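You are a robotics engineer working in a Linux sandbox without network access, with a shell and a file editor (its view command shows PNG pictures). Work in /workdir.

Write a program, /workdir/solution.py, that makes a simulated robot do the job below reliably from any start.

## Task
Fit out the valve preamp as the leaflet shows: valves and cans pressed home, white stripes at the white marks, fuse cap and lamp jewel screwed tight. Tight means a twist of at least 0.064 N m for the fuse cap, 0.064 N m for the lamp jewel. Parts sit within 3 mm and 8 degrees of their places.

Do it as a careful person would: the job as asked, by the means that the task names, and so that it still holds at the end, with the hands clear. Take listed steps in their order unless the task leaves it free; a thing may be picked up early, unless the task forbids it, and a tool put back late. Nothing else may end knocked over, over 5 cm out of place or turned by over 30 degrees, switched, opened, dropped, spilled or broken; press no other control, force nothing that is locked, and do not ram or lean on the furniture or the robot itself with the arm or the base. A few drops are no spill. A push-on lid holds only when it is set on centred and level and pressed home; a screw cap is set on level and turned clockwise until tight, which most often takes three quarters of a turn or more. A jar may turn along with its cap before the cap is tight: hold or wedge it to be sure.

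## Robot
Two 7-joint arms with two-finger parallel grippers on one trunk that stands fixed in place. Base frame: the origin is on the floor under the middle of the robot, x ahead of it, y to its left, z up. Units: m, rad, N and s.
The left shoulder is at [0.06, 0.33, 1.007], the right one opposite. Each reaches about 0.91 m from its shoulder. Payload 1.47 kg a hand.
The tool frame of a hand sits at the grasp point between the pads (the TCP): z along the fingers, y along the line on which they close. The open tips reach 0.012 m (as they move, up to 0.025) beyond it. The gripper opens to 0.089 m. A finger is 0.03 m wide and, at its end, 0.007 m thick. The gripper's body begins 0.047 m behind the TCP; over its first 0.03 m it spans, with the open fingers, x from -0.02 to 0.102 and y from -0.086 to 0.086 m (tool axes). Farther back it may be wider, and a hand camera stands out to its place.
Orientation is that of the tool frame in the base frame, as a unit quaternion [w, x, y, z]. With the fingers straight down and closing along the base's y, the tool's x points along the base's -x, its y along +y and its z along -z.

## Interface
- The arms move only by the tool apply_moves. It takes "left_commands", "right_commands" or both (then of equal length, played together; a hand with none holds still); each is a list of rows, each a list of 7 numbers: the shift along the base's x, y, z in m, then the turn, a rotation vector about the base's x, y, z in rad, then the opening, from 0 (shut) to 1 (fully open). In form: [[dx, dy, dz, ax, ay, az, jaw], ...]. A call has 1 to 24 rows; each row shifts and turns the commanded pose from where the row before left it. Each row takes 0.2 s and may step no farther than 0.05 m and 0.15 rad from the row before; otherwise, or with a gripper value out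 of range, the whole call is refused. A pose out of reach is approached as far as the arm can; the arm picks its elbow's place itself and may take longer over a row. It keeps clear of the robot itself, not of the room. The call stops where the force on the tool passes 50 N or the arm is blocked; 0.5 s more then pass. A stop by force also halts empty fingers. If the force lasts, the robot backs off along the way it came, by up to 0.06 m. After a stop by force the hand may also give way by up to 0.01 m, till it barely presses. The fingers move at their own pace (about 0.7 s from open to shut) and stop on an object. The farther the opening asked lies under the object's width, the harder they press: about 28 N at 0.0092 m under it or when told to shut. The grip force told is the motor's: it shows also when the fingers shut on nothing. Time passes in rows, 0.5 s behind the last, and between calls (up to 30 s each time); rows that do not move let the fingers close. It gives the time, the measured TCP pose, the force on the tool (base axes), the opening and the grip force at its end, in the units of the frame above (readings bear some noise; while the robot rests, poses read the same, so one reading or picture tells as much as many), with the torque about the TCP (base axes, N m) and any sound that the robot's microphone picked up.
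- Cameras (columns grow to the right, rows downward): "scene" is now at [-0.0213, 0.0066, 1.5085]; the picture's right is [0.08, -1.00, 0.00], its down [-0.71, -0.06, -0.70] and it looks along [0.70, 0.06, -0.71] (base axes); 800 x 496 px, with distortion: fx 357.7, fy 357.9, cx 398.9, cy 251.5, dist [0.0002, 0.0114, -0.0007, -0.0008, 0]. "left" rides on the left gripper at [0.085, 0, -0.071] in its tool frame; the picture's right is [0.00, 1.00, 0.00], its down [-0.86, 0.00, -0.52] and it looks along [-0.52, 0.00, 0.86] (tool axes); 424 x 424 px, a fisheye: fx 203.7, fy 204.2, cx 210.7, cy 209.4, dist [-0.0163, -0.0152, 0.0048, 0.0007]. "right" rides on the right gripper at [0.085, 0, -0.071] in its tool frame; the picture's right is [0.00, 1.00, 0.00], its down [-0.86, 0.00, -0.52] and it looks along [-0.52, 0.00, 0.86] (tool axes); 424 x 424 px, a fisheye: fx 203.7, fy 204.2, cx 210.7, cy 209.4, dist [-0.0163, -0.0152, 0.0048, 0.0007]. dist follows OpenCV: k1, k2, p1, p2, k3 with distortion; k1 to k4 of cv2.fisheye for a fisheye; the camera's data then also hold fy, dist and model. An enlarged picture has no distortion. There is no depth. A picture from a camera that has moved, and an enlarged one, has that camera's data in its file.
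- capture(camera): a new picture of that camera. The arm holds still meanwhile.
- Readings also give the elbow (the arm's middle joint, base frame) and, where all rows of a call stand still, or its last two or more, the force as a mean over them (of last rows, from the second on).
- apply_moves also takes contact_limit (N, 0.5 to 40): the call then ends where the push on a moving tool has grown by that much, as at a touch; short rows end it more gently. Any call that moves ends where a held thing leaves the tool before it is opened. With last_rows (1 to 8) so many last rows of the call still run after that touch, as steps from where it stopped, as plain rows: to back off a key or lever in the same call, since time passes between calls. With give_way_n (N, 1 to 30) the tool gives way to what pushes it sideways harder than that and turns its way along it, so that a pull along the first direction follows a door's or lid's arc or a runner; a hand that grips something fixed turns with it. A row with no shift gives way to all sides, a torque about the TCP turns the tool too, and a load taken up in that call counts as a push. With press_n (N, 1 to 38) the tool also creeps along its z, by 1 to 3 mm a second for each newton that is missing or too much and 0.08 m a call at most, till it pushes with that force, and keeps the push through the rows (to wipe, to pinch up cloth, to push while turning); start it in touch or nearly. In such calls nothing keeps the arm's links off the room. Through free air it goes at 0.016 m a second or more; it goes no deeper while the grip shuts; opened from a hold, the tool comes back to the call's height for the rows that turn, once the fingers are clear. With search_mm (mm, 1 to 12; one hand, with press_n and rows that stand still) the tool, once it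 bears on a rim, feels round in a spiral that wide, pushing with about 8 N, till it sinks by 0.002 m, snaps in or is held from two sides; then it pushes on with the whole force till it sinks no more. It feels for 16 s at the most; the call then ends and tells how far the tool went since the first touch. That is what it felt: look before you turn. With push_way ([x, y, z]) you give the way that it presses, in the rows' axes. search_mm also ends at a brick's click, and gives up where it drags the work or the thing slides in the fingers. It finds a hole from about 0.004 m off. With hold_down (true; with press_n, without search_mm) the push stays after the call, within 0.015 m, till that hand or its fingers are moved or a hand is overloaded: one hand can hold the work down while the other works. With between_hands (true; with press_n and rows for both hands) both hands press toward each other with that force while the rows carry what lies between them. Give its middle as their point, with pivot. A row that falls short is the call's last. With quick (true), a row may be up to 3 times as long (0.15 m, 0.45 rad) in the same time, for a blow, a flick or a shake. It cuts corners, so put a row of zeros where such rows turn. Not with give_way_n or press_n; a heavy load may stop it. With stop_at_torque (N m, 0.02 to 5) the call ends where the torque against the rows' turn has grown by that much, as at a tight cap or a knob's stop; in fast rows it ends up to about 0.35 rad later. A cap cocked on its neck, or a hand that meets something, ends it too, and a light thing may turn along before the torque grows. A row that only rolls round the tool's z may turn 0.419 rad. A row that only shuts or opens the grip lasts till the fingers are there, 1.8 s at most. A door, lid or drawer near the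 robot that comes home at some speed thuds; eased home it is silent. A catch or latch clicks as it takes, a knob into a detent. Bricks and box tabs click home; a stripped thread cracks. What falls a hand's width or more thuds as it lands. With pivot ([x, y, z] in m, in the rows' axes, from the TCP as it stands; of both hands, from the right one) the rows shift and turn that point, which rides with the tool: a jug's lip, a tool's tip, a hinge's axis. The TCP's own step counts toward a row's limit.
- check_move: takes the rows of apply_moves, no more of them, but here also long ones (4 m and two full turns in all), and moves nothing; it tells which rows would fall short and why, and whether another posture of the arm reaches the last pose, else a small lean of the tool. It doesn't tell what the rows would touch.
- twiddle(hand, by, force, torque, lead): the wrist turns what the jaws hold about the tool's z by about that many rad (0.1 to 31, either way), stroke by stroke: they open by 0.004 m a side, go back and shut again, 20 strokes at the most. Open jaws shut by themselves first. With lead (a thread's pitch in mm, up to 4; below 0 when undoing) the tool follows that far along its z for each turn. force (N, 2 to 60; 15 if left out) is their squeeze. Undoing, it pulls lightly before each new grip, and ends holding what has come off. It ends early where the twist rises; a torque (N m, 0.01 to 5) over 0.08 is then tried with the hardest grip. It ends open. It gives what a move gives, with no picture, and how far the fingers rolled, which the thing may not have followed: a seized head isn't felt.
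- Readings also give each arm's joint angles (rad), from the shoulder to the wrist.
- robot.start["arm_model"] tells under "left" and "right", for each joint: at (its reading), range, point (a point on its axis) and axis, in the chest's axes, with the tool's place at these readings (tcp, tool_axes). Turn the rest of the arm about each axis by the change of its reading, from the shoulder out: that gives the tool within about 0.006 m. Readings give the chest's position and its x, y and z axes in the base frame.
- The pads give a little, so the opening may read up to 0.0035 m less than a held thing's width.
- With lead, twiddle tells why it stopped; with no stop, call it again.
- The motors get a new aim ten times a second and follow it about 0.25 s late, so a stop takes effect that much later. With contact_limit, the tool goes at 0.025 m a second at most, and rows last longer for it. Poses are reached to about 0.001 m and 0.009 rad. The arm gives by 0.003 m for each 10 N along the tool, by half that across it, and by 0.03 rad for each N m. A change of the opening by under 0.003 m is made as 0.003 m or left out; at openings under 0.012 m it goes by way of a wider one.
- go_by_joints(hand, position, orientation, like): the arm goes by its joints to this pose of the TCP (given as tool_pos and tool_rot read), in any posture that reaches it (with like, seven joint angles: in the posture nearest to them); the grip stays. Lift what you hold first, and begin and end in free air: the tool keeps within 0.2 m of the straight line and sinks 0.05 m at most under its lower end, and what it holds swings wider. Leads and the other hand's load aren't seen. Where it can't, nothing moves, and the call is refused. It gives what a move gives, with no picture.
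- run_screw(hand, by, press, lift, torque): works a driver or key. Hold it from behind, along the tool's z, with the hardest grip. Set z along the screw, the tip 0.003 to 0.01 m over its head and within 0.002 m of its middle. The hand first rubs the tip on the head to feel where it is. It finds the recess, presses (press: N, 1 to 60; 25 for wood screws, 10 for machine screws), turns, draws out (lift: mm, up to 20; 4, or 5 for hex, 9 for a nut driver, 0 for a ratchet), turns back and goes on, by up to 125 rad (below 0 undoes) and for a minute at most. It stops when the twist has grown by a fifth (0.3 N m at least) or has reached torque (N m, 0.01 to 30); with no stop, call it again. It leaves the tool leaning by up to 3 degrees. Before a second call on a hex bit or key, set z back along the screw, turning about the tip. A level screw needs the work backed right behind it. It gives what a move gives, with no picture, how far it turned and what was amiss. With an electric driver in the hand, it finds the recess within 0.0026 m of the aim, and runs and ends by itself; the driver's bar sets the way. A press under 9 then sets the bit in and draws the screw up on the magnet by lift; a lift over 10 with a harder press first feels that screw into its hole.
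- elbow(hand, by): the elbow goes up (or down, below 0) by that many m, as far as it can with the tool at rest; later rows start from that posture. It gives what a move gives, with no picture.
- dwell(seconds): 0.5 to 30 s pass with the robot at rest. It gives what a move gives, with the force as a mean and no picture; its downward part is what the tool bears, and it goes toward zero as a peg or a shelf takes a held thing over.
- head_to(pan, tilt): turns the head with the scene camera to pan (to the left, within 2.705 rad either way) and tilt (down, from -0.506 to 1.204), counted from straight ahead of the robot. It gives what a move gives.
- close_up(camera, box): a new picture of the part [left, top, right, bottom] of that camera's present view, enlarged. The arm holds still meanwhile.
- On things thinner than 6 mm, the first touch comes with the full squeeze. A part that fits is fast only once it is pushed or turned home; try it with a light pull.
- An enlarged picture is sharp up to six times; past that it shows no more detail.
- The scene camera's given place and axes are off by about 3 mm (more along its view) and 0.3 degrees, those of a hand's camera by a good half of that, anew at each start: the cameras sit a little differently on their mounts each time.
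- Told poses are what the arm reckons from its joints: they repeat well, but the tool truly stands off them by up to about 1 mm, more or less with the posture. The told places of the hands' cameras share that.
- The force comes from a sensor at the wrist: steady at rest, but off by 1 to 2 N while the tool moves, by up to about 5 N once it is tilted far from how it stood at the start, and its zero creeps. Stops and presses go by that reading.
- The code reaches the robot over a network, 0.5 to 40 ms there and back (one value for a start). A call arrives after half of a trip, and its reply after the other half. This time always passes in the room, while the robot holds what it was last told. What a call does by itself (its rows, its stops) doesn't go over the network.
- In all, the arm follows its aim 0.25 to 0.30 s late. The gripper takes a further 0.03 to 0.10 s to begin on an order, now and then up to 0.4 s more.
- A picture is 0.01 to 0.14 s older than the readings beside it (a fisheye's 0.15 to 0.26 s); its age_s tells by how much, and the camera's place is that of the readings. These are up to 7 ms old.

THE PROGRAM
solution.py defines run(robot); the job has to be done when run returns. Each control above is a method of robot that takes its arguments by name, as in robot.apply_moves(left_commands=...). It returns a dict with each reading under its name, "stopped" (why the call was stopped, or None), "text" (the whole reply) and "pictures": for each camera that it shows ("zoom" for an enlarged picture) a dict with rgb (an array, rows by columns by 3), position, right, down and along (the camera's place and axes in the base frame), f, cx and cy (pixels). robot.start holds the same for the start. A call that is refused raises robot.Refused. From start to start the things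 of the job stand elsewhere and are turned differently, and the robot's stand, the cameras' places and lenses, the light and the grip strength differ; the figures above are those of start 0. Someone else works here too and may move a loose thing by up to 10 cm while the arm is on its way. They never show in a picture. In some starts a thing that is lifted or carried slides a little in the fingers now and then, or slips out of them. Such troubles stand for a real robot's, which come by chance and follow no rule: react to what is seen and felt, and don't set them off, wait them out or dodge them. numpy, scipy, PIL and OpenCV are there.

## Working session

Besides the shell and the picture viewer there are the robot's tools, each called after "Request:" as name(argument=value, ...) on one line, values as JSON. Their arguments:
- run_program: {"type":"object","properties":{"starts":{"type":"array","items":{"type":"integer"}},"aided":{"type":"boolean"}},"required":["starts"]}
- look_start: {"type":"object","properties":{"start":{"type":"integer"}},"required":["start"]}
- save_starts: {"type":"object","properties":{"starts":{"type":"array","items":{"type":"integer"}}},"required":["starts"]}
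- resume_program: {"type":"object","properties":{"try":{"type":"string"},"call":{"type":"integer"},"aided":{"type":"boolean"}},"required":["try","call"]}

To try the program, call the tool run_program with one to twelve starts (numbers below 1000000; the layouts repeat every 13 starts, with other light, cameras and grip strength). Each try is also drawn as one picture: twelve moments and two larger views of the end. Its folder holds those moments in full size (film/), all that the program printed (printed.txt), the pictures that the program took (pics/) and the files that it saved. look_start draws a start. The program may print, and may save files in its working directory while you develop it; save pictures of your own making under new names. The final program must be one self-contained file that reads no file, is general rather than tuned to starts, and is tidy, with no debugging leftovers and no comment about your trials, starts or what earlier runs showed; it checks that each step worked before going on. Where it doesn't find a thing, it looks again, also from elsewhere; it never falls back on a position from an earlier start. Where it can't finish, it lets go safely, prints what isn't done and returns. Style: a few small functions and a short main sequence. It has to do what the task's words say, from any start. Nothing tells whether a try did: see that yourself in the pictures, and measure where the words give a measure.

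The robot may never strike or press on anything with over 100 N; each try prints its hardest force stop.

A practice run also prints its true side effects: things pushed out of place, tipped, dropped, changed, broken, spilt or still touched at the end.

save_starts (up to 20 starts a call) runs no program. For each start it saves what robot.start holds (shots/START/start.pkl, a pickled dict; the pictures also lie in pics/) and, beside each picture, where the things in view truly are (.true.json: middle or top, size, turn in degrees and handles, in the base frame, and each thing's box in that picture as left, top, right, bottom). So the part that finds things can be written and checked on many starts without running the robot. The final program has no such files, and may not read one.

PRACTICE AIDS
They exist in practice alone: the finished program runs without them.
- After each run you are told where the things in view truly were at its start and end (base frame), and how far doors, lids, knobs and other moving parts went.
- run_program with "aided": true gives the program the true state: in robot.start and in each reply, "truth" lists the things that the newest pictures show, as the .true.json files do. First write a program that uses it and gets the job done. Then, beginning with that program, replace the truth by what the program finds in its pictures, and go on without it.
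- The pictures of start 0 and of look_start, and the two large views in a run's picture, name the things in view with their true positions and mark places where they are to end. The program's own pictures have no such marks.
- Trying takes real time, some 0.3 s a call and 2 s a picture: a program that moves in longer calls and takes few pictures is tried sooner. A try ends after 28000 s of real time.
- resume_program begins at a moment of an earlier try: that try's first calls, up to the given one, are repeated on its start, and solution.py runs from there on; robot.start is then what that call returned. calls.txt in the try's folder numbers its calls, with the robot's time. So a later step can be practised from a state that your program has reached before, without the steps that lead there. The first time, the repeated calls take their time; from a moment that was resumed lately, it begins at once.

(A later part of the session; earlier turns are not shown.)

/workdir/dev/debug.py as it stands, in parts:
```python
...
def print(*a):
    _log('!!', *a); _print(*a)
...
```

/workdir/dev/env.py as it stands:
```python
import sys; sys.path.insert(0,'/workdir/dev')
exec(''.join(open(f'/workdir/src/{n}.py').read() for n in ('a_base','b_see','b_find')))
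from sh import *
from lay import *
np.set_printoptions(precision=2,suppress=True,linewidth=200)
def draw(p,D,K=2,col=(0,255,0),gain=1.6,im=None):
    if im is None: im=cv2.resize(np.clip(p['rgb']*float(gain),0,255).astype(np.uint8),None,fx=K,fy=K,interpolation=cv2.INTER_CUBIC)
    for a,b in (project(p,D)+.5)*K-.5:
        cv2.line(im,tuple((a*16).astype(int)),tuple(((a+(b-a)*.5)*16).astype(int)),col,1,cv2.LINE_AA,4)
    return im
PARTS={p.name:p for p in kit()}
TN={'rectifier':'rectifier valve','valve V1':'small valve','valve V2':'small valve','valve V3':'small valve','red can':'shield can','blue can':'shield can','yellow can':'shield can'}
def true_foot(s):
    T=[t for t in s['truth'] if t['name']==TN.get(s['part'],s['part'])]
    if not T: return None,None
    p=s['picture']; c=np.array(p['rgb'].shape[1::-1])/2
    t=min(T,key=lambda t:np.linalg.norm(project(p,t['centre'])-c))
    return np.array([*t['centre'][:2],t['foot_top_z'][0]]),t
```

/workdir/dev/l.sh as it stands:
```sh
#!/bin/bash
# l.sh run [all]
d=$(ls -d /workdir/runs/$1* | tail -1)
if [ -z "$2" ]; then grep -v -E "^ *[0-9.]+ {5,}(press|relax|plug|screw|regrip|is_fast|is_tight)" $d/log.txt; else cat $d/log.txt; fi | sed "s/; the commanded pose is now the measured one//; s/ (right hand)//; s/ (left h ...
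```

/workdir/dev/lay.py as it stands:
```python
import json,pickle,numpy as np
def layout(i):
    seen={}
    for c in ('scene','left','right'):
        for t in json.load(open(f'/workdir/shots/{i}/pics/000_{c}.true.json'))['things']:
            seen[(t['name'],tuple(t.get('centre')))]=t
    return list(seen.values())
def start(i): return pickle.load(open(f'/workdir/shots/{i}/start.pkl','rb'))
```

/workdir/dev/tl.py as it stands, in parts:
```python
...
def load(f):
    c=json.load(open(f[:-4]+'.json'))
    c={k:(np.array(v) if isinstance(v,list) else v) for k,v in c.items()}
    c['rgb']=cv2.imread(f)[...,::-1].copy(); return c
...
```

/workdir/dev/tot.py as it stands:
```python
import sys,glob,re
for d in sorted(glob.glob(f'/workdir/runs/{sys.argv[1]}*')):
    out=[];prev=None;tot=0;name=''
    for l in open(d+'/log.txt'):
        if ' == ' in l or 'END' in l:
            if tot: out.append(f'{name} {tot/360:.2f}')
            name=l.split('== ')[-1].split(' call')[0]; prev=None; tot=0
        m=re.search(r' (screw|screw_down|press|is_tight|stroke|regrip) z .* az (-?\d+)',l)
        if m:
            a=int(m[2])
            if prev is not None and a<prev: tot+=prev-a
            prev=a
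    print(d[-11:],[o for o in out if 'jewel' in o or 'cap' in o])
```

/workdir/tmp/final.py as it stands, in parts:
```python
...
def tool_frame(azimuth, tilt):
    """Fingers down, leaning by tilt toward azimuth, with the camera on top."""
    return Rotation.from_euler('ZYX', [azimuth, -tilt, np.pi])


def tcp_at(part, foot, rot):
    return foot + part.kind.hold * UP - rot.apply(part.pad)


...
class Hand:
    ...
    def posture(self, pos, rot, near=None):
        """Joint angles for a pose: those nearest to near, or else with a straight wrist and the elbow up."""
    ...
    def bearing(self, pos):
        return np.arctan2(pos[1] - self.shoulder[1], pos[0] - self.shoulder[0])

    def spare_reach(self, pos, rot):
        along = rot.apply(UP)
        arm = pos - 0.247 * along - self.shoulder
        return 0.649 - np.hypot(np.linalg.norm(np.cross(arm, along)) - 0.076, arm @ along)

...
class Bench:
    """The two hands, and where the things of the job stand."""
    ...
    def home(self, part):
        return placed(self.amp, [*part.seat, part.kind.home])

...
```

View /workdir/tmp/m.png

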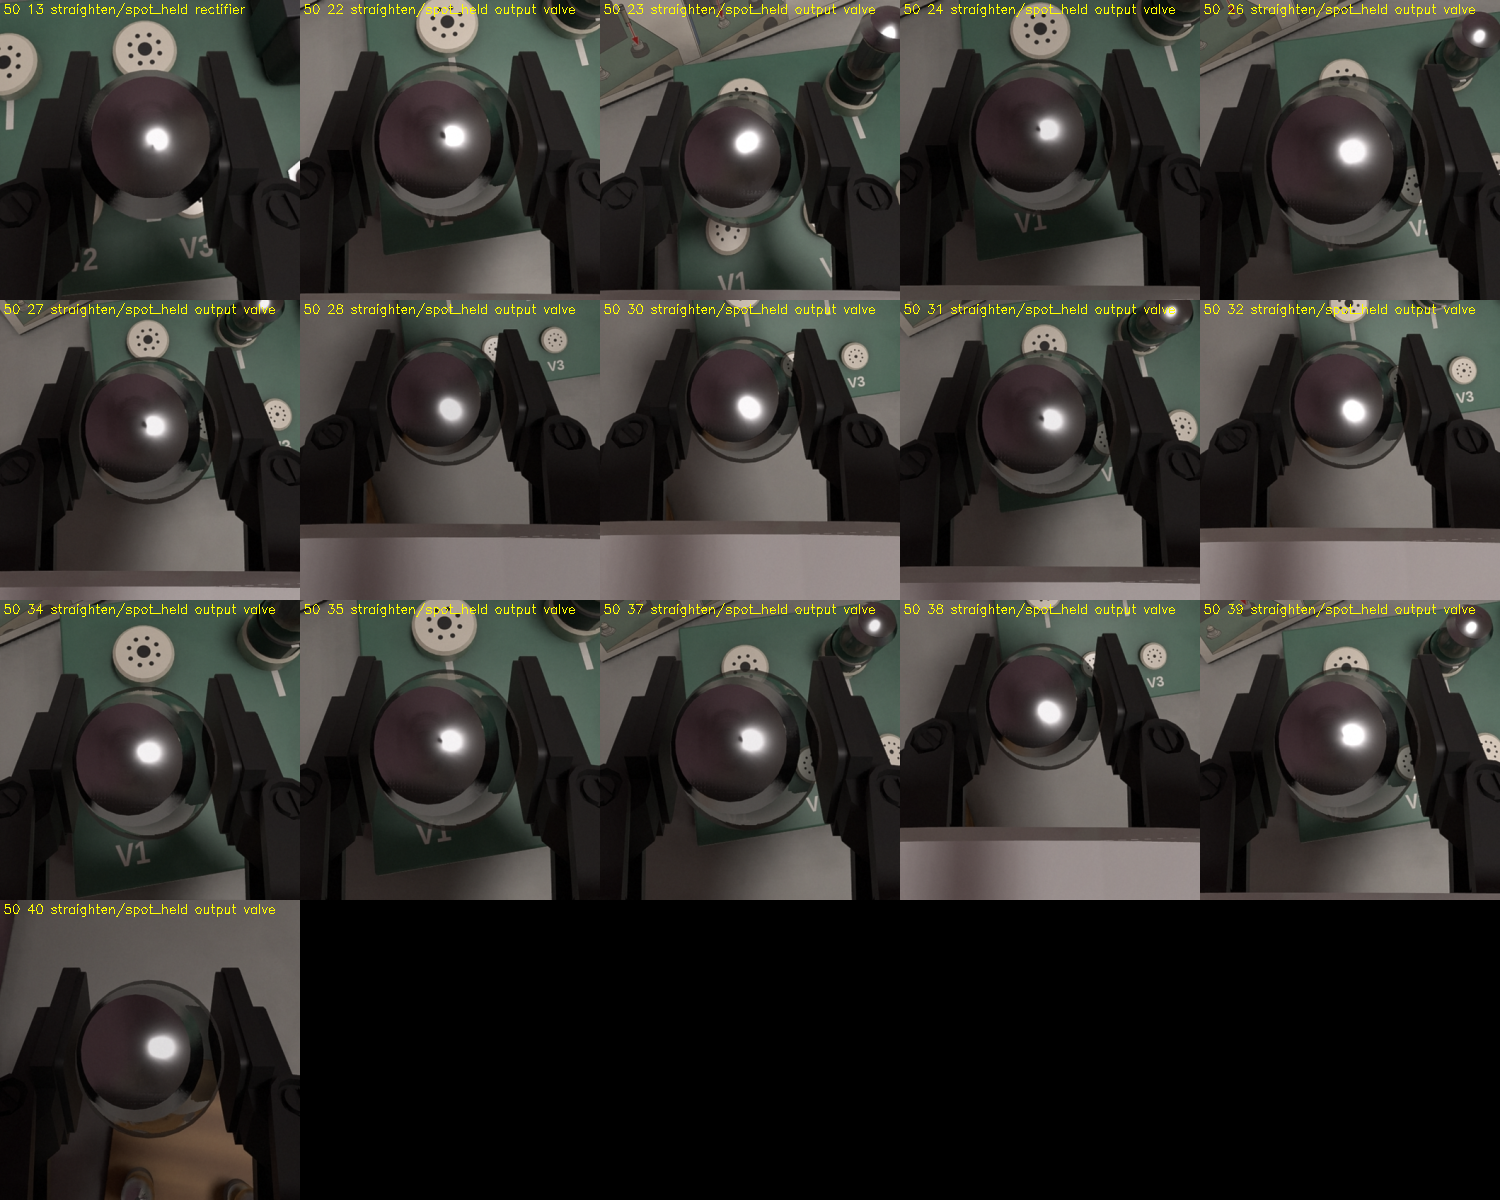

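```bash
cd /workdir; for d in runs/02[3-7]*; do [ -f $d/log.txt ] && echo "$(basename $d) $(awk '/== lamp/{p="J"} /== fuse cap/{p="C"} p&&/grip (left|right)/{printf "%s:%s%s ",p,$4,$5} p&&/turns/{printf "(%s %s) ",$3,$4} p&&/put back/{printf "BACK "}' $d/log.txt)"; done; python3 dev/tot.py 025; python3 dev/tot.py 027
```

```text
023_start10 J:[40.18. C:[35.29. 
023_start11 J:[40.0. J:[40.22. C:[40.23. 
023_start12 J:[45.5. C:[35.24. 
023_start7 J:[40. C:[40.14. 
023_start8 J:[45.27. C:[35.17. 
023_start9 J:[30.17. C:[30.24. 
024_start22 
024_start23 
024_start24 
024_start25 
024_start26 J:[40.32. C:[45.-2. 
024_start27 
024_start28 
024_start29 
025_start35 J:[40.17. C:[35.24. 
025_start36 J:[40.18. C:[35.29. BACK C:[30.29. 
025_start37 J:[45.0. C:[35. BACK C:[40. 
025_start38 J:[40.10. BACK J:[45.10. C:[35.24. 
025_start39 J:[45.37. C:[45.-2. C:[40.-6. 
025_start40 J:[40.18. BACK J:[40.18. C:[40. 
025_start41 J:[45. BACK J:[40. C:[40.31. 
025_start42 J:[40.18. BACK J:[45.18. C:[35. 
026_start10 J:[45.18. (None ) BACK J:[45.18. (2.93 ) C:[40.4. (2.99 ) 
026_start11 J:[45.0. (3.05 ) C:[45.22. (None ) BACK C:[45.18. (3.01 ) 
026_start2 J:[45. (None ) BACK J:[45. (3.01 ) C:[45.11. (3.01 ) 
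026_start4 J:[45.17. (None ) BACK J:[45.17. (3.05 ) C:[40. (None ) C:[35. 
026_start5 
026_start7 J:[40. (None ) BACK J:[40. (3.03 ) C:[45.9. (2.93 ) 
027_start43 J:[55.17. (1.02 False) BACK J:[55.17. (3.26 True) C:[55.24. (3.02 True) 
027_start44 J:[55. (3.57 True) C:[50.21. (3.03 True) 
027_start45 J:[55.-2. (0.52 False) BACK J:[50.3. (2.93 True) C:[50.31. (2.97 True) 
027_start46 J:[55.-6. (3.06 True) C:[50.9. (2.98 True) 
027_start47 J:[50.27. (3.06 True) C:[50.17. (2.98 True) 
027_start48 J:[50.17. (3.08 True) C:[50.24. (2.95 True) 
027_start49 J:[50.19. (3.08 True) C:[50.34. (2.93 True) 
027_start50 
027_start51 J:[55.5. (2.97 True) C:[50.24. (2.95 True) 
027_start52 J:[50.22. (2.52 False) BACK 
025_start35 ['lamp jewel 2.95', 'fuse cap 3.05']
025_start36 ['lamp jewel 3.12', 'fuse cap 3.00']
025_start37 ['lamp jewel 3.06', 'fuse cap 0.00', 'fuse cap 3.08']
025_start38 ['lamp jewel 3.14', 'fuse cap 3.02']
025_start39 ['lamp jewel 3.02', 'fuse cap 2.98']
025_start40 ['lamp jewel 3.10', 'fuse cap 3.03']
025_start41 ['lamp jewel 0.00', 'lamp jewel 3.13', 'fuse cap 3.08']
025_start42 ['lamp jewel 3.08', 'fuse cap 3.01']
027_start43 ['lamp jewel 2.42', 'lamp jewel 3.32', 'fuse cap 3.04']
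027_start44 ['lamp jewel 3.61', 'fuse cap 3.04']
027_start45 ['lamp jewel 1.39', 'lamp jewel 2.95', 'fuse cap 2.99']
027_start46 ['lamp jewel 3.08', 'fuse cap 2.98']
027_start47 ['lamp jewel 3.09', 'fuse cap 3.01']
027_start48 ['lamp jewel 3.16', 'fuse cap 2.96']
027_start49 ['lamp jewel 3.14', 'fuse cap 2.96']
027_start50 []
027_start51 ['lamp jewel 3.02', 'fuse cap 2.96']
027_start52 ['lamp jewel 5.31']
```

```bash
cd /workdir; python3 - <<'E'
import glob,re
for d in sorted(glob.glob('runs/0[12]*')):
    try: L=open(d+'/log.txt').read().split('\n')
    except: continue
    if d[5:8] in('024','025','026'): continue
    part='';first=False;tilt=''
    for l in L:
        if ' == ' in l: part=l.split('== ')[1].split(' call')[0]; first=True
        m=re.search(r'grip (left|right) \[ *([\d.-]+)',l)
        if m: tilt=m[2]
        m=re.search(r"held .*'TRUE', array\(\[ *([\d.-]+) *, *([\d.-]+) *, *([\d.-]+) *\]\), 'tilt', (\d+)",l)
        if m and first:
            first=False
            if int(m[4])>1 or max(abs(float(m[k])) for k in(1,2,3))>2: print(d[5:],part,tilt,re.sub(' +',' ',l)[:150])
E
echo; grep -h -A12 "== output" runs/027*/log.txt runs/023*/log.txt | grep "grip l" | awk '{print $4,$5}' | tr '\n' ' '
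```

```text
023_start12 blue can 35.  639.1 held [-3.4 -0.2 0. ] score 0.55 w 0.0293 ('TRUE', array([-2.4, 0.1, 2. ]), 'tilt', 1, 'yaw-amp', -25)
023_start12 blue can 35.  670.8 held [-7.6 -0. 0. ] score 0.60 w 0.0293 ('TRUE', array([-4.6, -0.1, -0.9]), 'tilt', 5, 'yaw-amp', -26)
023_start7 valve V2 30.  297.6 held [ 1. -0.3 0. ] score 0.49 w 0.0203 ('TRUE', array([ 0.6, -0.4, -3. ]), 'tilt', 0, 'yaw-amp', -10)
027_start46 rectifier 40.  104.6 held [-1.1 -0.7 -2.5] score 0.46 w 0.0288 ('TRUE', array([-0.3, -0.3, -2.1]), 'tilt', 0, 'yaw-amp', 0)
027_start50 output valve 50.  179.6 held [ -8.6 10.7 -15.7] score 0.35 w 0.0428 ('TRUE', array([-0.7, -1.1, -1. ]), 'tilt', 5, 'yaw-amp', 2)

[ 45. [ 35. [ 40. [ 30. [ 40. [ 35. [ 45. [ 50. [ 55. [ 45. [ 35. [ 45. [ 50. [ 50. [ 40. [ 50. [ 50. [ 50. [ 35. [ 45. [ 45. [ 45. [ 35. [ 30. [ 40. [ 35. [ 35. [ 35. [ 30. [ 30. 
```

```bash
cd /workdir; bash dev/l.sh 027_start45 all | awk '/== lamp/{p=1} /put back/{p=0} p' | tail -n +38 | head -40 | cut -c1-190; echo GOOD; bash dev/l.sh 027_start47 all | awk '/== lamp/{p=1} /== fuse cap/{p=0} p' | grep -v is_tight| head -44 | cut -c1-120; grep -n "" runs/027_start45/calls.txt | sed -n '505,520p' | cut -c1-200
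```

```text
 572.0 is_tight z 833.5 [-1.4 0.4 0.3] Mz 0.03 w 0.0206 az 4
 573.0 is_tight z 834.6 [-0.8 0. 0.6] Mz -0.01 w 0.0329 az 4
 573.0 tight False
 575.9 regrip z 834.4 [-2.6 -1.4 0.4] Mz -0.06 w 0.0199 az 58
 579.2 screw_down z 833.8 [-5. -1.8 3.5] Mz -0.02 w 0.0199 az 4
 580.0 screw_down z 833.8 [-3.6 -1.3 1.3] Mz 0.0 w 0.0199 az 4
 584.2 regrip z 834.2 [-3.1 1.6 0.4] Mz -0.09 w 0.0206 az 58
 587.6 screw_down z 833.8 [-1.7 1.5 0.7] Mz 0.0 w 0.0206 az 4
 588.4 screw_down z 833.8 [-0.4 1.7 0.6] Mz 0.0 w 0.0206 az 4
 591.9 regrip z 835.4 [-2.8 0.8 0.7] Mz -0.06 w 0.0199 az 58
 594.0 STOP screw/screw_down stopped in row 7: TORQUE; th [0.7806, -0.0931, 0.8349] [-1.1, 2.1, 0.4] [-0.21, -0.01, -0.08] 0.0199
 594.0 screw_down z 834.9 [-1.1 2.1 0.4] Mz -0.08 w 0.0199 az 35
 595.3 STOP screw_down/regrip stopped in row 3: the force on the tool passed its limit [0.7769, -0.0884, 0.823] [-0.4, -0.1, 1.0] [-0.01, -0.04, -0.05] 0.0333
 595.3 regrip z 823.0 [-0.4 -0.1 1. ] Mz -0.05 w 0.0333 az 37
 595.3 turns 0.52 False
 598.1 regrip z 822.9 [-1.1 -4.5 1.6] Mz -0.09 w 0.0199 az 3
 601.0 screw z 823.8 [-1.6 -7.6 1.8] Mz -0.1 w 0.0199 az 59
 604.8 regrip z 823.6 [-1. -4.7 0.9] Mz -0.09 w 0.0199 az 3
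 607.5 screw z 824.0 [-2.2 -6.9 1.3] Mz -0.13 w 0.0199 az 58
 611.5 regrip z 823.7 [-0.6 -3.9 1. ] Mz -0.07 w 0.0203 az 4
 614.3 screw z 824.4 [ 0.1 -5.5 0.3] Mz -0.11 w 0.0199 az 59
 618.2 regrip z 823.8 [-0.9 -4.3 1.1] Mz -0.1 w 0.0203 az 3
 621.0 screw z 824.4 [-2.7 -7.7 2.2] Mz -0.11 w 0.0199 az 58
 624.9 regrip z 823.2 [ 0. -3.9 1.6] Mz -0.08 w 0.0199 az 3
 627.7 screw z 824.5 [-3.8 -7.9 0.5] Mz -0.13 w 0.0199 az 58
 627.7 !! lamp jewel: it does not run down its thread and get tight
 633.2 UNLIKE [-0.5 0.66 0.68 2.02 -0.81 -0.26 0.14] [-0.534, 0.668, 0.738, 2.044, -0.658, -0.258, -0.023]
 642.4 held [6. 0. 0.] score 0.51 w 0.0199 ('TRUE', array([ 2.6, -0.3, 10.7]), 'tilt', 0, 'yaw-amp', -29)
 643.3 !! straightened
 646.9 press z 777.1 [-0.7 0.1 0.5] Mz -0.02 w 0.0199 az -2
 647.7 press z 774.5 [-0.7 -0.1 0.4] Mz 0.01 w 0.0199 az -2
 648.4 press z 773.4 [-0.9 -0.1 0.3] Mz 0.0 w 0.0199 az -2
 649.1 press z 771.3 [-0.6 0. 0.4] Mz -0.01 w 0.0199 az -2
 649.9 press z 769.2 [-0.7 0.1 0.3] Mz -0.01 w 0.0199 az -2
 650.6 press z 767.1 [-0.7 0.2 0.4] Mz -0.02 w 0.0199 az -2
 651.3 press z 766.7 [-2. 0.3 4.5] Mz -0.04 w 0.0199 az -2
 652.1 press z 766.6 [-2.1 0.4 9.8] Mz -0.03 w 0.0199 az -2
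 652.8 relax z 769.6 [-0.9 0.2 0.3] Mz -0.03 w 0.0199 az -2
 657.3 == lamp jewel call 560
 666.9 survey amp [ 0.8155 -0.027 -1.4371] holder [ 0.6778 0.2619 -1.3415] [('lamp', [570.0, -209.0]), ('fuse', [560.0, -32.0])]
GOOD
 610.5 == lamp jewel call 527
 614.1 survey amp [ 0.7995 -0.0283 -1.6063] holder [ 0.6329 0.2946 -0.978 ] [('lamp', [554.0, -74.0]), ('fuse', [566.0, 
 614.1 grip right [50. 27. 9.] 
 623.0 take fit score 0.78 [-1.8 0.2] TRUE-is [0.3 0.1 0. ] tilt 0 yaw -123.0
 627.5 take fit score 0.77 [-0.1 0.2] TRUE-is [ 0.4 -0. 0. ] tilt 0 yaw -123.0
 634.8 seat score 0.45 [-0.5 0.2]
 634.8 held [-0.6 0. 0. ] score 0.73 w 0.0204 ('TRUE', array([-0.9, 0.3, -0.4]), 'tilt', 1, 'yaw-amp', -49)
 639.0 STOP fit/screw stopped in row 1: the force on the tool changed by as muc [0.754, -0.0834, 0.8357] [0.0, 0.9, -0.3
 639.0 screw z 835.7 [ 0. 0.9 -0.3] Mz -0.08 w 0.0204 az 9
 639.8 press z 835.7 [-1.5 0.3 2.3] Mz -0.06 w 0.0204 az 9
 640.5 press z 835.7 [-0.1 0.4 3.8] Mz -0.08 w 0.0204 az 9
 641.3 relax z 835.7 [ 3. 1.5 -0.2] Mz -0.08 w 0.0204 az 9
 642.1 relax z 835.8 [0.5 0.8 0.2] Mz -0.07 w 0.0204 az 9
 642.1 sweep [-6. 49.] tilt 50
 643.4 screw_down z 835.7 [-1. 0.1 2.5] Mz -0.03 w 0.0204 az -5
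 644.2 screw_down z 835.7 [0.5 0.5 0.5] Mz -0.03 w 0.0204 az -5
 647.3 regrip z 836.3 [-1.3 2.6 -0.2] Mz -0.07 w 0.0209 az 50
 650.3 screw_down z 835.9 [-1.7 1.5 1.6] Mz -0.03 w 0.0209 az -5
 651.0 screw_down z 835.9 [-0.2 1.7 0.4] Mz -0.03 w 0.0209 az -5
 654.4 regrip z 835.6 [-1. 3.1 -0.2] Mz -0.08 w 0.0204 az 49
 657.3 screw_down z 835.6 [-1.9 2.1 1.3] Mz -0.03 w 0.0204 az -5
 658.1 screw_down z 835.6 [-0.4 2.9 -0.4] Mz -0.02 w 0.0204 az -5
 661.2 regrip z 836.2 [-2.4 1. 0.1] Mz -0.04 w 0.0209 az 49
 664.2 screw_down z 836.0 [-4. -0.5 3.5] Mz -0.05 w 0.0209 az -5
 664.9 screw_down z 836.0 [-3.2 0.2 1. ] Mz -0.01 w 0.0209 az -5
 668.1 regrip z 835.9 [-2.8 1.1 -0.2] Mz -0.11 w 0.0209 az 49
 671.0 screw_down z 835.4 [-4.1 0.3 2.1] Mz -0.02 w 0.0204 az -5
 671.8 screw_down z 835.4 [-3.1 0.8 0.6] Mz -0.03 w 0.0204 az -5
 674.9 regrip z 835.8 [-2.3 1.5 -0.5] Mz -0.06 w 0.0209 az 49
 678.7 screw_down z 835.4 [-0.9 2.1 2. ] Mz -0.05 w 0.0209 az -6
 679.4 screw_down z 835.4 [0.6 3.1 0.4] Mz -0.06 w 0.0209 az -6
 682.6 regrip z 836.1 [-2.2 1.9 -0.1] Mz -0.04 w 0.0204 az 49
 685.5 screw_down z 835.7 [-1.3 1.9 1.3] Mz -0.08 w 0.0204 az -5
 686.3 screw_down z 835.7 [-2.2 2.2 1. ] Mz -0.06 w 0.0204 az -5
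 689.6 regrip z 836.3 [-2. 2.5 0.2] Mz -0.08 w 0.0209 az 49
 693.0 screw_down z 836.2 [-1.7 1.8 2.4] Mz 0.0 w 0.0209 az -5
 693.8 screw_down z 836.2 [-2.2 2.5 1.3] Mz -0.04 w 0.0209 az -5
 697.1 regrip z 836.8 [-1.7 2.3 0.7] Mz -0.08 w 0.0204 az 49
 700.5 screw_down z 836.2 [-1.9 2.5 2.4] Mz -0.05 w 0.0199 az -6
 701.2 screw_down z 836.2 [-0.7 3.1 0.5] Mz -0.06 w 0.0199 az -6
 704.5 regrip z 836.1 [-2.5 1.8 0. ] Mz -0.07 w 0.0209 az 50
 707.5 screw_down z 835.6 [-3.3 0. 1.8] Mz -0.08 w 0.0209 az -5
 708.2 screw_down z 835.6 [-3.4 0.4 1.2] Mz -0.08 w 0.0209 az -5
 711.5 regrip z 836.1 [-2.2 2.6 -0.2] Mz -0.09 w 0.0204 az 49
505:505 567.6 s apply_moves
506:506 568.4 s apply_moves
507:507 569.1 s apply_moves
508:508 569.8 s apply_moves
509:509 570.6 s apply_moves
510:510 571.3 s apply_moves
511:511 572.0 s apply_moves
512:512 573.0 s apply_moves
513:513 575.9 s apply_moves
514:514 579.2 s apply_moves
515:515 580.0 s apply_moves
516:516 584.2 s apply_moves
517:517 587.6 s apply_moves
518:518 588.4 s apply_moves
519:519 591.9 s apply_moves
520:520 594.0 s apply_moves
```

```bash
cd /workdir; bash dev/l.sh 027_start52 all | awk '/== lamp/{p=1} /put back/{p=0} p' | awk '$1>636' | grep -v "is_tight z" | head -60 | cut -c1-170; echo; bash dev/l.sh 027_start43 all | awk '/== lamp/{p=1} /put back/{p=0} p' | awk '$1>573 && $1<625' | cut -c1-190
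```

```text
 636.6 screw_down z 835.1 [-0.7 0. 3.2] Mz -0.09 w 0.0199 az -7
 637.4 screw_down z 835.1 [-1.8 1.1 1.3] Mz -0.07 w 0.0199 az -7
 640.9 regrip z 836.7 [0. 0. 1.2] Mz -0.05 w 0.0209 az 48
 642.3 STOP screw/screw_down stopped in row 5: TORQUE; th [0.7274, -0.0474, 0.8358] [0.9, -1.7, 0.2] [-0.03, 0.03, -0.07] 0.0209
 642.3 screw_down z 835.8 [ 0.9 -1.7 0.2] Mz -0.07 w 0.0209 az 38
 644.5 regrip z 836.1 [ 0.3 -0.1 0. ] Mz -0.06 w 0.0204 az 48
 661.9 tight False
 665.0 regrip z 835.7 [-0.5 0.1 0.2] Mz -0.05 w 0.0209 az 48
 668.4 screw_down z 835.1 [-0.6 0.3 2. ] Mz -0.01 w 0.0209 az -7
 669.1 screw_down z 835.1 [1. 2.3 0.8] Mz 0.0 w 0.0209 az -7
 671.6 STOP screw_down/regrip stopped in row 8: the force on the tool passed its limit [0.7235, -0.045, 0.8245] [-1.1, -0.6, 1.8] [-0.03, -0.01, -0.03] 0.0329
 671.6 regrip z 824.5 [-1.1 -0.6 1.8] Mz -0.03 w 0.0329 az 37
 671.6 turns 2.52 False
 674.3 regrip z 824.3 [-1.5 -2.5 1. ] Mz -0.07 w 0.0209 az -7
 677.1 screw z 825.1 [-3.8 -9.2 0.5] Mz -0.08 w 0.0209 az 48
 681.0 regrip z 824.2 [-0.9 -2.4 0.1] Mz -0.09 w 0.0199 az -7
 683.7 screw z 825.2 [-0.9 -7. 0.6] Mz -0.09 w 0.0199 az 48
 687.8 regrip z 824.3 [-1.3 -2.4 0.5] Mz -0.05 w 0.0209 az -7
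 690.5 screw z 825.3 [-3.3 -7.2 0.9] Mz -0.12 w 0.0209 az 48
 694.2 regrip z 824.3 [-2.4 -1.9 0.1] Mz -0.09 w 0.0199 az -6
 697.0 screw z 824.9 [-3.2 -7.4 0.5] Mz -0.13 w 0.0199 az 49
 700.6 regrip z 824.9 [-1.6 -2.3 0.3] Mz -0.05 w 0.0209 az -7
 703.4 screw z 825.7 [-3.6 -7.2 4.6] Mz -0.1 w 0.0209 az 48
 707.3 regrip z 824.9 [-1.3 -2.6 0.3] Mz -0.06 w 0.0199 az -6
 710.1 screw z 825.6 [-3.6 -7.4 1.4] Mz -0.13 w 0.0199 az 49
 713.8 regrip z 824.6 [-1.4 -2.5 0.1] Mz -0.04 w 0.0209 az -7
 716.6 screw z 825.3 [-2.2 -6. 0.1] Mz -0.09 w 0.0209 az 48
 720.2 regrip z 824.1 [-3.5 -2.8 0.8] Mz -0.04 w 0.0204 az -7
 723.0 screw z 825.1 [-2.7 -6.9 3.1] Mz -0.09 w 0.0199 az 48
 726.6 regrip z 824.5 [-0.6 -2.5 0. ] Mz -0.05 w 0.0209 az -7
 729.4 screw z 825.6 [ 0.1 -7. 0.4] Mz -0.1 w 0.0209 az 48
 733.7 regrip z 824.4 [-1.4 -2.3 0.6] Mz -0.05 w 0.0209 az -7
 736.6 screw z 825.3 [-3.6 -6.9 -0.1] Mz -0.08 w 0.0209 az 48
 740.9 regrip z 824.4 [-0.5 -2.3 0.5] Mz -0.07 w 0.0204 az -7
 743.7 screw z 825.2 [-2.6 -6.9 -0.1] Mz -0.1 w 0.0204 az 48
 747.7 regrip z 824.2 [-1. -2.4 0.3] Mz -0.04 w 0.0209 az -7
 750.5 screw z 825.0 [-2.6 -6.3 0. ] Mz -0.07 w 0.0209 az 48
 754.1 regrip z 824.3 [-2.1 -1.9 0.2] Mz -0.04 w 0.0199 az -7
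 757.1 screw z 825.4 [-2.7 -5.8 3. ] Mz -0.08 w 0.0199 az 48
 761.1 regrip z 824.5 [-1.9 -2. 0.3] Mz -0.05 w 0.0209 az -7
 764.0 screw z 825.7 [-2.6 -6. 2.5] Mz -0.06 w 0.0209 az 48
 767.6 regrip z 824.2 [-1.8 -2.5 0.1] Mz -0.03 w 0.0199 az -7
 770.4 screw z 825.1 [-2.3 -4.8 0. ] Mz -0.06 w 0.0199 az 48
 774.0 regrip z 824.4 [-1. -2.1 0.2] Mz -0.09 w 0.0209 az -7
 776.8 screw z 825.1 [-2. -5.9 -0.1] Mz -0.04 w 0.0209 az 48
 780.6 regrip z 824.1 [-1. -2.5 0.1] Mz -0.05 w 0.0204 az -7
 783.4 screw z 825.4 [-2.4 -5.1 0. ] Mz -0.09 w 0.0204 az 48
 787.0 regrip z 824.3 [-0.1 -2.7 0.3] Mz -0.04 w 0.0204 az -7
 789.8 screw z 825.2 [-2.3 -4.8 -0.2] Mz -0.11 w 0.0199 az 48
 789.8 !! lamp jewel: it does not run down its thread and get tight
 801.1 held [1.1 0. 0. ] score 0.51 w 0.0199 ('TRUE', array([ 1.2, -0. , 10.5]), 'tilt', 0, 'yaw-amp', 114)
 804.8 press z 777.2 [-0.4 0.1 -0.1] Mz -0.03 w 0.0199 az 22
 805.6 press z 774.8 [-0.1 0.1 -0.1] Mz -0.02 w 0.0199 az 22
 806.4 press z 773.0 [-0.5 0.2 -0.1] Mz -0.05 w 0.0199 az 22
 807.1 press z 770.9 [-0.4 0. -0.1] Mz -0.02 w 0.0199 az 22
 807.9 press z 769.0 [-0.3 0.3 -0.3] Mz -0.05 w 0.0199 az 22
 808.6 press z 768.4 [-1.4 -0.2 2.5] Mz -0.04 w 0.0199 az 22
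 809.4 press z 768.3 [-0.8 -0.7 4.6] Mz 0.0 w 0.0199 az 22
 810.1 press z 768.3 [-3. -1.6 9.8] Mz 0.02 w 0.0199 az 22
 810.9 relax z 770.2 [-0.3 0.2 0.1] Mz -0.04 w 0.0199 az 22

 573.6 is_tight z 833.1 [ 1. -0.1 0.1] Mz -0.04 w 0.0332 az -15
 573.6 tight False
 576.6 regrip z 837.4 [2.2 0.4 2.8] Mz 0.06 w 0.0208 az 44
 579.8 screw_down z 836.9 [ 2.1 -0.6 5.7] Mz 0.01 w 0.0208 az -16
 580.5 screw_down z 836.9 [ 0.7 -0.6 3.6] Mz 0.02 w 0.0208 az -16
 584.2 regrip z 833.4 [ 1.7 -0.7 -0.2] Mz 0.05 w 0.0208 az 45
 587.8 screw_down z 833.3 [ 0.5 -0.7 3.5] Mz -0.03 w 0.0208 az -16
 588.5 screw_down z 833.3 [1.3 1.2 0.9] Mz -0.01 w 0.0208 az -16
 592.1 regrip z 833.4 [ 0.7 -0.9 0.3] Mz 0.07 w 0.02 az 44
 595.7 screw_down z 833.2 [0.1 1.3 2.8] Mz -0.03 w 0.02 az -15
 596.5 screw_down z 833.2 [0.9 2. 0.5] Mz -0.01 w 0.02 az -15
 599.9 regrip z 831.9 [-0.7 -1.3 -0.2] Mz 0.07 w 0.0208 az 44
 603.1 screw_down z 831.8 [-2.2 -1.9 2.4] Mz -0.01 w 0.0208 az -15
 603.9 screw_down z 831.8 [-1.7 -1.2 0. ] Mz -0.01 w 0.0208 az -15
 608.1 regrip z 832.4 [ 1. -2.4 -1.6] Mz 0.06 w 0.02 az 44
 612.0 screw_down z 832.3 [0. 2.4 1.2] Mz 0.03 w 0.02 az -15
 612.8 screw_down z 832.3 [-1.4 2. 0. ] Mz 0.03 w 0.02 az -16
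 615.5 STOP screw_down/regrip stopped in row 10: the force on the tool passed its limit [0.7424, -0.0905, 0.8228] [0.9, 0.0, -0.2] [0.01, 0.06, 0.09] 0.0332
 615.5 regrip z 822.8 [ 0.9 0. -0.2] Mz 0.09 w 0.0332 az 39
 615.5 turns 1.02 False
 618.6 regrip z 823.2 [-0.2 -2.4 1.5] Mz -0.07 w 0.02 az -16
 621.6 screw z 823.8 [-0.6 -7.6 -0.3] Mz -0.04 w 0.02 az 44
```

```bash
cd /workdir; cat dev/sh.py; cat dev/plan_test.py; python3 - <<'E'
import pickle,numpy as np
np.set_printoptions(precision=3,suppress=True,linewidth=200)
s=pickle.load(open('shots/0/start.pkl','rb'))
for k,v in s['arm_model']['right'].items(): print(k,np.array(v))
E
```

```text
import pickle,cv2,numpy as np
def shots(run,label=None):
    out=[]
    with open(f'/workdir/runs/{run}/shots.pkl','rb') as f:
        while True:
            try: s=pickle.load(f)
            except EOFError: break
            out+= s if isinstance(s,list) else [s]
    for i,s in enumerate(out): s['n']=i; s['run']=run; s['truth']=s['reply'].get('truth') or []
    out=[s for s in out if label is None or s['label'] in label]
    for s in out: s['picture']['rgb']=cv2.imdecode(s['picture']['rgb'],1)
    return out
def sheet(ims,cols,cell,names=None,out='/workdir/tmp/m.png'):
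    o=[]
    for k,im in enumerate(ims):
        s=cell/max(im.shape[:2]); im=cv2.resize(np.ascontiguousarray(im[...,::-1]),None,fx=s,fy=s,interpolation=cv2.INTER_AREA if s<1 else cv2.INTER_CUBIC)
        if names: cv2.putText(im,names[k],(3,13),0,0.42,(0,255,255),1)
        o.append(im)
    H=max(i.shape[0] for i in o); o=[cv2.copyMakeBorder(i,0,H-i.shape[0],0,cell-i.shape[1],0) for i in o]
    while len(o)%cols: o.append(np.zeros_like(o[0]))
    cv2.imwrite(out,np.vstack([np.hstack(o[i:i+cols]) for i in range(0,len(o),cols)]))
import time
exec(open('/workdir/dev/env.py').read()); exec(open('/workdir/src/c_plan.py').read())
class Rb:
    def __init__(s,i): s.start=start(i)
    def close_up(s,camera,box): return {'pictures':{'zoom':s.start['pictures']['scene']}}
M=lambda m:'%d,%d'%(min(m[0],0.02)*1000,min(m[1],.099)*1000)
for i in map(int,sys.argv[1:] or range(13)):
    L=layout(i); b=Bench(Rb(i)); hands=b.hands
    g=lambda n:[t for t in L if t['name']==n]
    P=lambda t:np.array([*t['centre'][:2],np.radians(t['yaw'])])
    b.amp=P(g('valve preamp')[0])
    if g('valve holder'): b.holder=P(g('valve holder')[0])
    else:
        o=g('output valve')[0]; a=np.radians(o['yaw']-55); b.holder=np.array([*(np.array(o['centre'])-placed([0,0,a],np.array([-0.036,0.062,0])))[:2],a])
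    b.others=np.zeros(GRID.shape[:2])
    for x,top in((0.57,.82),(0.643,.82),(0.727,.845)): b.others[(abs(GRID[...,0]-x)<.019)&(abs(GRID[...,1]+.282)<.019)]=top+.004
    loose=g('shield can')[:3]+g('lamp jewel')+g('fuse cap')
    for p,t in zip([p for p in b.parts if p.slot is None],loose): p.foot=np.array([*t['centre'][:2],TABLE])
    for p in b.parts:
        if p.slot: p.foot=placed(b.holder,p.slot)
    out=[];t0=time.time()
    for p in b.parts:
        room=Room(b,p); goal=b.home(p)
        try:
            (h,t,a,c),aside=plan(b,room); goal=goal if aside is None else aside
            out.append('%s%d %d>%d %s %s'%(h.side[0],np.degrees(t)+.5,np.degrees(a),np.degrees(c),M(room.margins(h,p.foot,tool_frame(a,t))),M(room.margins(h,goal,tool_frame(c,t)))))
            if p.keyed: out[-1]+=' e%.3f'%h.elbow(tcp_at(p,p.foot,tool_frame(a,t)),tool_frame(a,t))[1]
            if p.kind in (JEWEL,CAP): out[-1]+=' sw%s'%np.degrees(room.sweep(h,goal,t,np.radians(70))).astype(int)
        except Trouble as e: out.append('NONE')
        p.foot=b.home(p); p.fitted=True
    print(i,' | '.join(out),'%.1f'%(time.time()-t0))
at [ 0.831 -0.295 -0.173  2.003 -0.051  1.43  -2.469]
range [[-3.054  3.054]
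 [-2.025  2.059]
 [-3.054  3.054]
 [-0.052  3.159]
 [-3.054  3.054]
 [-1.658  3.107]
 [-3.054  3.054]]
point [[ 0.06  -0.33   0.   ]
 [ 0.06  -0.33   0.   ]
 [ 0.003 -0.393  0.28 ]
 [ 0.043 -0.363  0.295]
 [ 0.319 -0.148  0.324]
 [ 0.319 -0.148  0.324]
 [ 0.378 -0.1    0.227]]
axis [[ 0.     0.     1.   ]
 [-0.739  0.674  0.   ]
 [-0.196 -0.215  0.957]
 [-0.616  0.786  0.05 ]
 [ 0.775  0.617 -0.14 ]
 [-0.623  0.782 -0.   ]
 [ 0.001  0.    -1.   ]]
slides [False False False False False False False]
tcp [ 0.378 -0.1    0.077]
tool_axes [[-1.     0.    -0.001]
 [ 0.     1.     0.   ]
 [ 0.001  0.    -1.   ]]
```

```bash
cd /workdir; cat > dev/j6.py <<'E'
import glob,re
exec(open('/workdir/dev/env.py').read()); exec(open('/workdir/src/c_plan.py').read())
class Rb:
    def __init__(s,i): s.start=start(i)
b=Bench(Rb(0)); h=b.hands[1]; out=[]
for d in sorted(glob.glob('runs/02[3567]*')):
    try: L=open(d+'/log.txt').read().split('\n')
    except: continue
    part=None;rec=None
    for l in L:
        if ' == ' in l: part=PARTS.get(l.split('== ')[1].split(' call')[0]); rec=None
        m=re.search(r'survey amp \[ *([\d.-]+) +([\d.-]+) +([\d.-]+)',l)
        if m: b.amp=np.array([float(x) for x in m.groups()])
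        m=re.search(r'sweep \[ *([\d.-]+) +([\d.-]+) *\] tilt (\d+)',l)
        if m and part and part.threaded:
            lo,hi,t=np.radians([float(x) for x in m.groups()]); foot=b.home(part)
            rot=tool_frame(h.bearing(foot),t); q=h.posture(tcp_at(part,foot,rot),rot)
            rec=[q[5],d[5:],part.name,int(m[3]),m[1],m[2],round(np.degrees(h.bearing(foot))),'spare %.3f'%h.spare_reach(tcp_at(part,foot,rot),rot),[],0]; out.append(rec)
        if rec and 'passed its limit' in l: rec[-1]='FORCE'
        m=re.search(r'(screw|regrip|screw_down) z ([\d.]+)',l)
        if rec and m: rec[-2].append(float(m[2]))
for r in sorted(out): print('%.2f'%r[0],*r[1:-2],'zjump %.1f'%max(np.abs(np.diff(r[-2][2:]+[0]*0)).tolist()+[0]),r[-1] or '')
E
python3 dev/j6.py
```

```text
-0.52 027_start43 fuse cap 55 -45. 25. 15 spare 0.191 zjump 3.9 
-0.49 027_start44 lamp jewel 55 -11. 34. 19 spare 0.170 zjump 2.8 
-0.47 027_start43 lamp jewel 55 -16. 44. 19 spare 0.164 zjump 5.0 
-0.47 027_start43 lamp jewel 55 -16. 44. 19 spare 0.162 zjump 9.5 FORCE
-0.43 027_start46 lamp jewel 55 -7. 53. 23 spare 0.149 zjump 1.1 
-0.40 027_start51 lamp jewel 55 -11. 54. 19 spare 0.136 zjump 2.5 
-0.38 027_start45 lamp jewel 55 3. 58. 19 spare 0.128 zjump 11.9 FORCE
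-0.37 027_start44 fuse cap 50 -30. 40. 15 spare 0.182 zjump 1.4 
-0.33 027_start47 fuse cap 50 -25. 45. 15 spare 0.165 zjump 1.7 
-0.32 027_start46 fuse cap 50 -26. 44. 19 spare 0.164 zjump 1.0 
-0.32 027_start52 lamp jewel 50 -7. 48. 23 spare 0.157 zjump 10.6 FORCE
-0.29 027_start47 lamp jewel 50 -6. 49. 19 spare 0.145 zjump 1.5 
-0.29 027_start51 fuse cap 50 -31. 39. 14 spare 0.149 zjump 1.8 
-0.27 027_start48 fuse cap 50 -34. 36. 16 spare 0.143 zjump 1.4 
-0.25 027_start48 lamp jewel 50 1. 41. 21 spare 0.128 zjump 1.3 
-0.24 027_start45 fuse cap 50 -21. 49. 14 spare 0.131 zjump 1.9 
-0.24 027_start45 lamp jewel 50 3. 53. 18 spare 0.122 zjump 1.8 
-0.20 025_start42 lamp jewel 45 -1. 19. 19 spare 0.159 zjump 1.9 
-0.19 027_start49 fuse cap 50 -22. 48. 13 spare 0.110 zjump 2.1 
-0.18 027_start49 lamp jewel 50 2. 47. 17 spare 0.101 zjump 0.9 
-0.18 026_start11 fuse cap 45 -42. 28. 17 spare 0.157 zjump 0.0 
-0.18 026_start11 fuse cap 45 -42. 28. 17 spare 0.157 zjump 1.9 
-0.18 026_start11 fuse cap 45 -42. 28. 17 spare 0.157 zjump 3.8 
-0.17 026_start7 fuse cap 45 -31. 39. 19 spare 0.154 zjump 1.8 
-0.17 026_start7 fuse cap 45 -31. 39. 19 spare 0.154 zjump 0.0 
-0.17 025_start39 lamp jewel 45 -2. 48. 23 spare 0.147 zjump 2.5 
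-0.17 026_start4 lamp jewel 45 -36. 14. 19 spare 0.146 zjump 1.4 
-0.17 026_start4 lamp jewel 45 -36. 14. 19 spare 0.146 zjump 0.0 
-0.17 026_start4 lamp jewel 45 -31. 9. 19 spare 0.146 zjump 3.5 
-0.16 026_start2 fuse cap 45 -37. 33. 18 spare 0.151 zjump 1.8 
-0.14 023_start8 lamp jewel 45 -1. 49. 20 spare 0.136 zjump 2.7 
-0.13 026_start2 lamp jewel 46 -38. 27. 22 spare 0.122 zjump 0.0 
-0.13 026_start2 fuse cap 44 -37. 33. 18 spare 0.149 zjump 0.0 
-0.11 026_start11 lamp jewel 45 -44. 16. 21 spare 0.122 zjump 0.0 
-0.11 026_start11 lamp jewel 45 -44. 16. 21 spare 0.122 zjump 2.7 
-0.11 023_start12 lamp jewel 45 -2. 38. 19 spare 0.121 zjump 1.1 
-0.11 025_start38 lamp jewel 45 -1. 39. 18 spare 0.121 zjump 1.2 
-0.11 025_start37 lamp jewel 45 -14. 16. 21 spare 0.121 zjump 1.6 
-0.10 026_start2 lamp jewel 45 -38. 27. 22 spare 0.120 zjump 1.4 
-0.10 026_start2 lamp jewel 45 -38. 27. 22 spare 0.120 zjump 2.2 
-0.06 026_start4 fuse cap 40 -30. 5. 15 spare 0.163 zjump 0.2 
-0.05 025_start39 fuse cap 40 -26. 44. 19 spare 0.159 zjump 1.7 
-0.03 026_start10 lamp jewel 45 -23. 47. 17 spare 0.091 zjump 2.0 
-0.03 026_start10 lamp jewel 45 -23. 47. 17 spare 0.091 zjump 0.0 
-0.03 026_start10 lamp jewel 45 -23. 47. 17 spare 0.091 zjump 2.4 
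-0.02 023_start11 fuse cap 40 -42. 8. 18 spare 0.145 zjump 2.0 
-0.02 025_start37 fuse cap 40 -47. 8. 18 spare 0.144 zjump 1.4 
-0.02 023_start7 fuse cap 40 -31. 29. 19 spare 0.143 zjump 1.3 
-0.01 025_start41 fuse cap 40 -32. 13. 18 spare 0.140 zjump 1.3 
0.02 023_start7 lamp jewel 40 8. 23. 23 spare 0.122 zjump 1.2 
0.02 026_start7 lamp jewel 40 -32. 28. 23 spare 0.121 zjump 1.4 
0.02 026_start7 lamp jewel 40 -32. 28. 23 spare 0.121 zjump 0.0 
0.02 026_start7 lamp jewel 40 -32. 28. 23 spare 0.121 zjump 3.1 
0.05 023_start11 lamp jewel 40 -9. 6. 21 spare 0.110 zjump 1.6 
0.05 025_start40 fuse cap 40 -26. 44. 19 spare 0.114 zjump 1.4 
0.05 025_start41 lamp jewel 40 -3. 17. 22 spare 0.109 zjump 1.9 
0.06 025_start35 lamp jewel 40 11. 31. 21 spare 0.106 zjump 0.9 
0.09 025_start42 fuse cap 35 -16. 14. 14 spare 0.151 zjump 1.3 
0.10 025_start40 lamp jewel 40 3. 28. 23 spare 0.092 zjump 1.7 
0.12 026_start10 fuse cap 40 -22. 48. 13 spare 0.087 zjump 0.0 
0.12 026_start10 fuse cap 40 -22. 48. 13 spare 0.087 zjump 1.2 
0.13 025_start36 lamp jewel 40 12. 22. 17 spare 0.082 zjump 1.5 
0.13 023_start10 lamp jewel 40 12. 37. 17 spare 0.079 zjump 1.3 
0.14 023_start8 fuse cap 35 -35. 30. 15 spare 0.128 zjump 1.2 
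0.17 025_start38 fuse cap 35 -21. 19. 14 spare 0.113 zjump 1.6 
0.18 023_start12 fuse cap 35 -21. 19. 14 spare 0.113 zjump 1.1 
0.19 025_start35 fuse cap 35 -19. 31. 16 spare 0.107 zjump 1.4 
0.29 023_start10 fuse cap 35 -22. 33. 13 spare 0.072 zjump 1.3 
0.35 023_start9 fuse cap 30 -24. 31. 16 spare 0.090 zjump 1.9 
0.38 023_start9 lamp jewel 30 -19. 26. 21 spare 0.075 zjump 1.0 
0.44 025_start36 fuse cap 30 3. 13. 13 spare 0.059 zjump 2.2 
```

```bash
cd /workdir; grep -E " (640.9|642.3|644.5|665.0|668.4|669.1|671.6) s" runs/027_start52/calls.txt; cat > solution.py <<'E'
import numpy as np
from scipy.spatial.transform import Rotation
np.set_printoptions(precision=2,suppress=True,linewidth=200)
def run(robot):
    r=robot.start
    def show(tag):
        R=Rotation.from_quat(np.roll(r['right_tool_rot'],-1)); p=np.array(r['right_tool_pos'])+R.apply([-0.013,0,0.023])
        print(tag,'az %.0f'%np.degrees(R.as_euler('ZYX')[0]),(p*1000).round(1),np.array(r['right_joint angles']),r['clock'],r.get('stopped') and r['stopped'][:40]); return R
    R=show('0')
    r=robot.apply_moves(right_commands=[[0,0,0,0,0,0,0.37],[0,0,0.03,0,0,0,.37]]); R=show('up')
    for rep in range(2):
      for sgn in(1,-1):
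        for k in range(7):
            r=robot.apply_moves(right_commands=[[0,0,0,0,0,sgn*0.137,0.37]],pivot=R.apply([-0.013,0,0.023]).tolist()); R=show(k)
E
```

```text
513 640.9 s apply_moves
514 642.3 s apply_moves
515 644.5 s apply_moves
538 665.0 s apply_moves
539 668.4 s apply_moves
540 669.1 s apply_moves
541 671.6 s apply_moves
```

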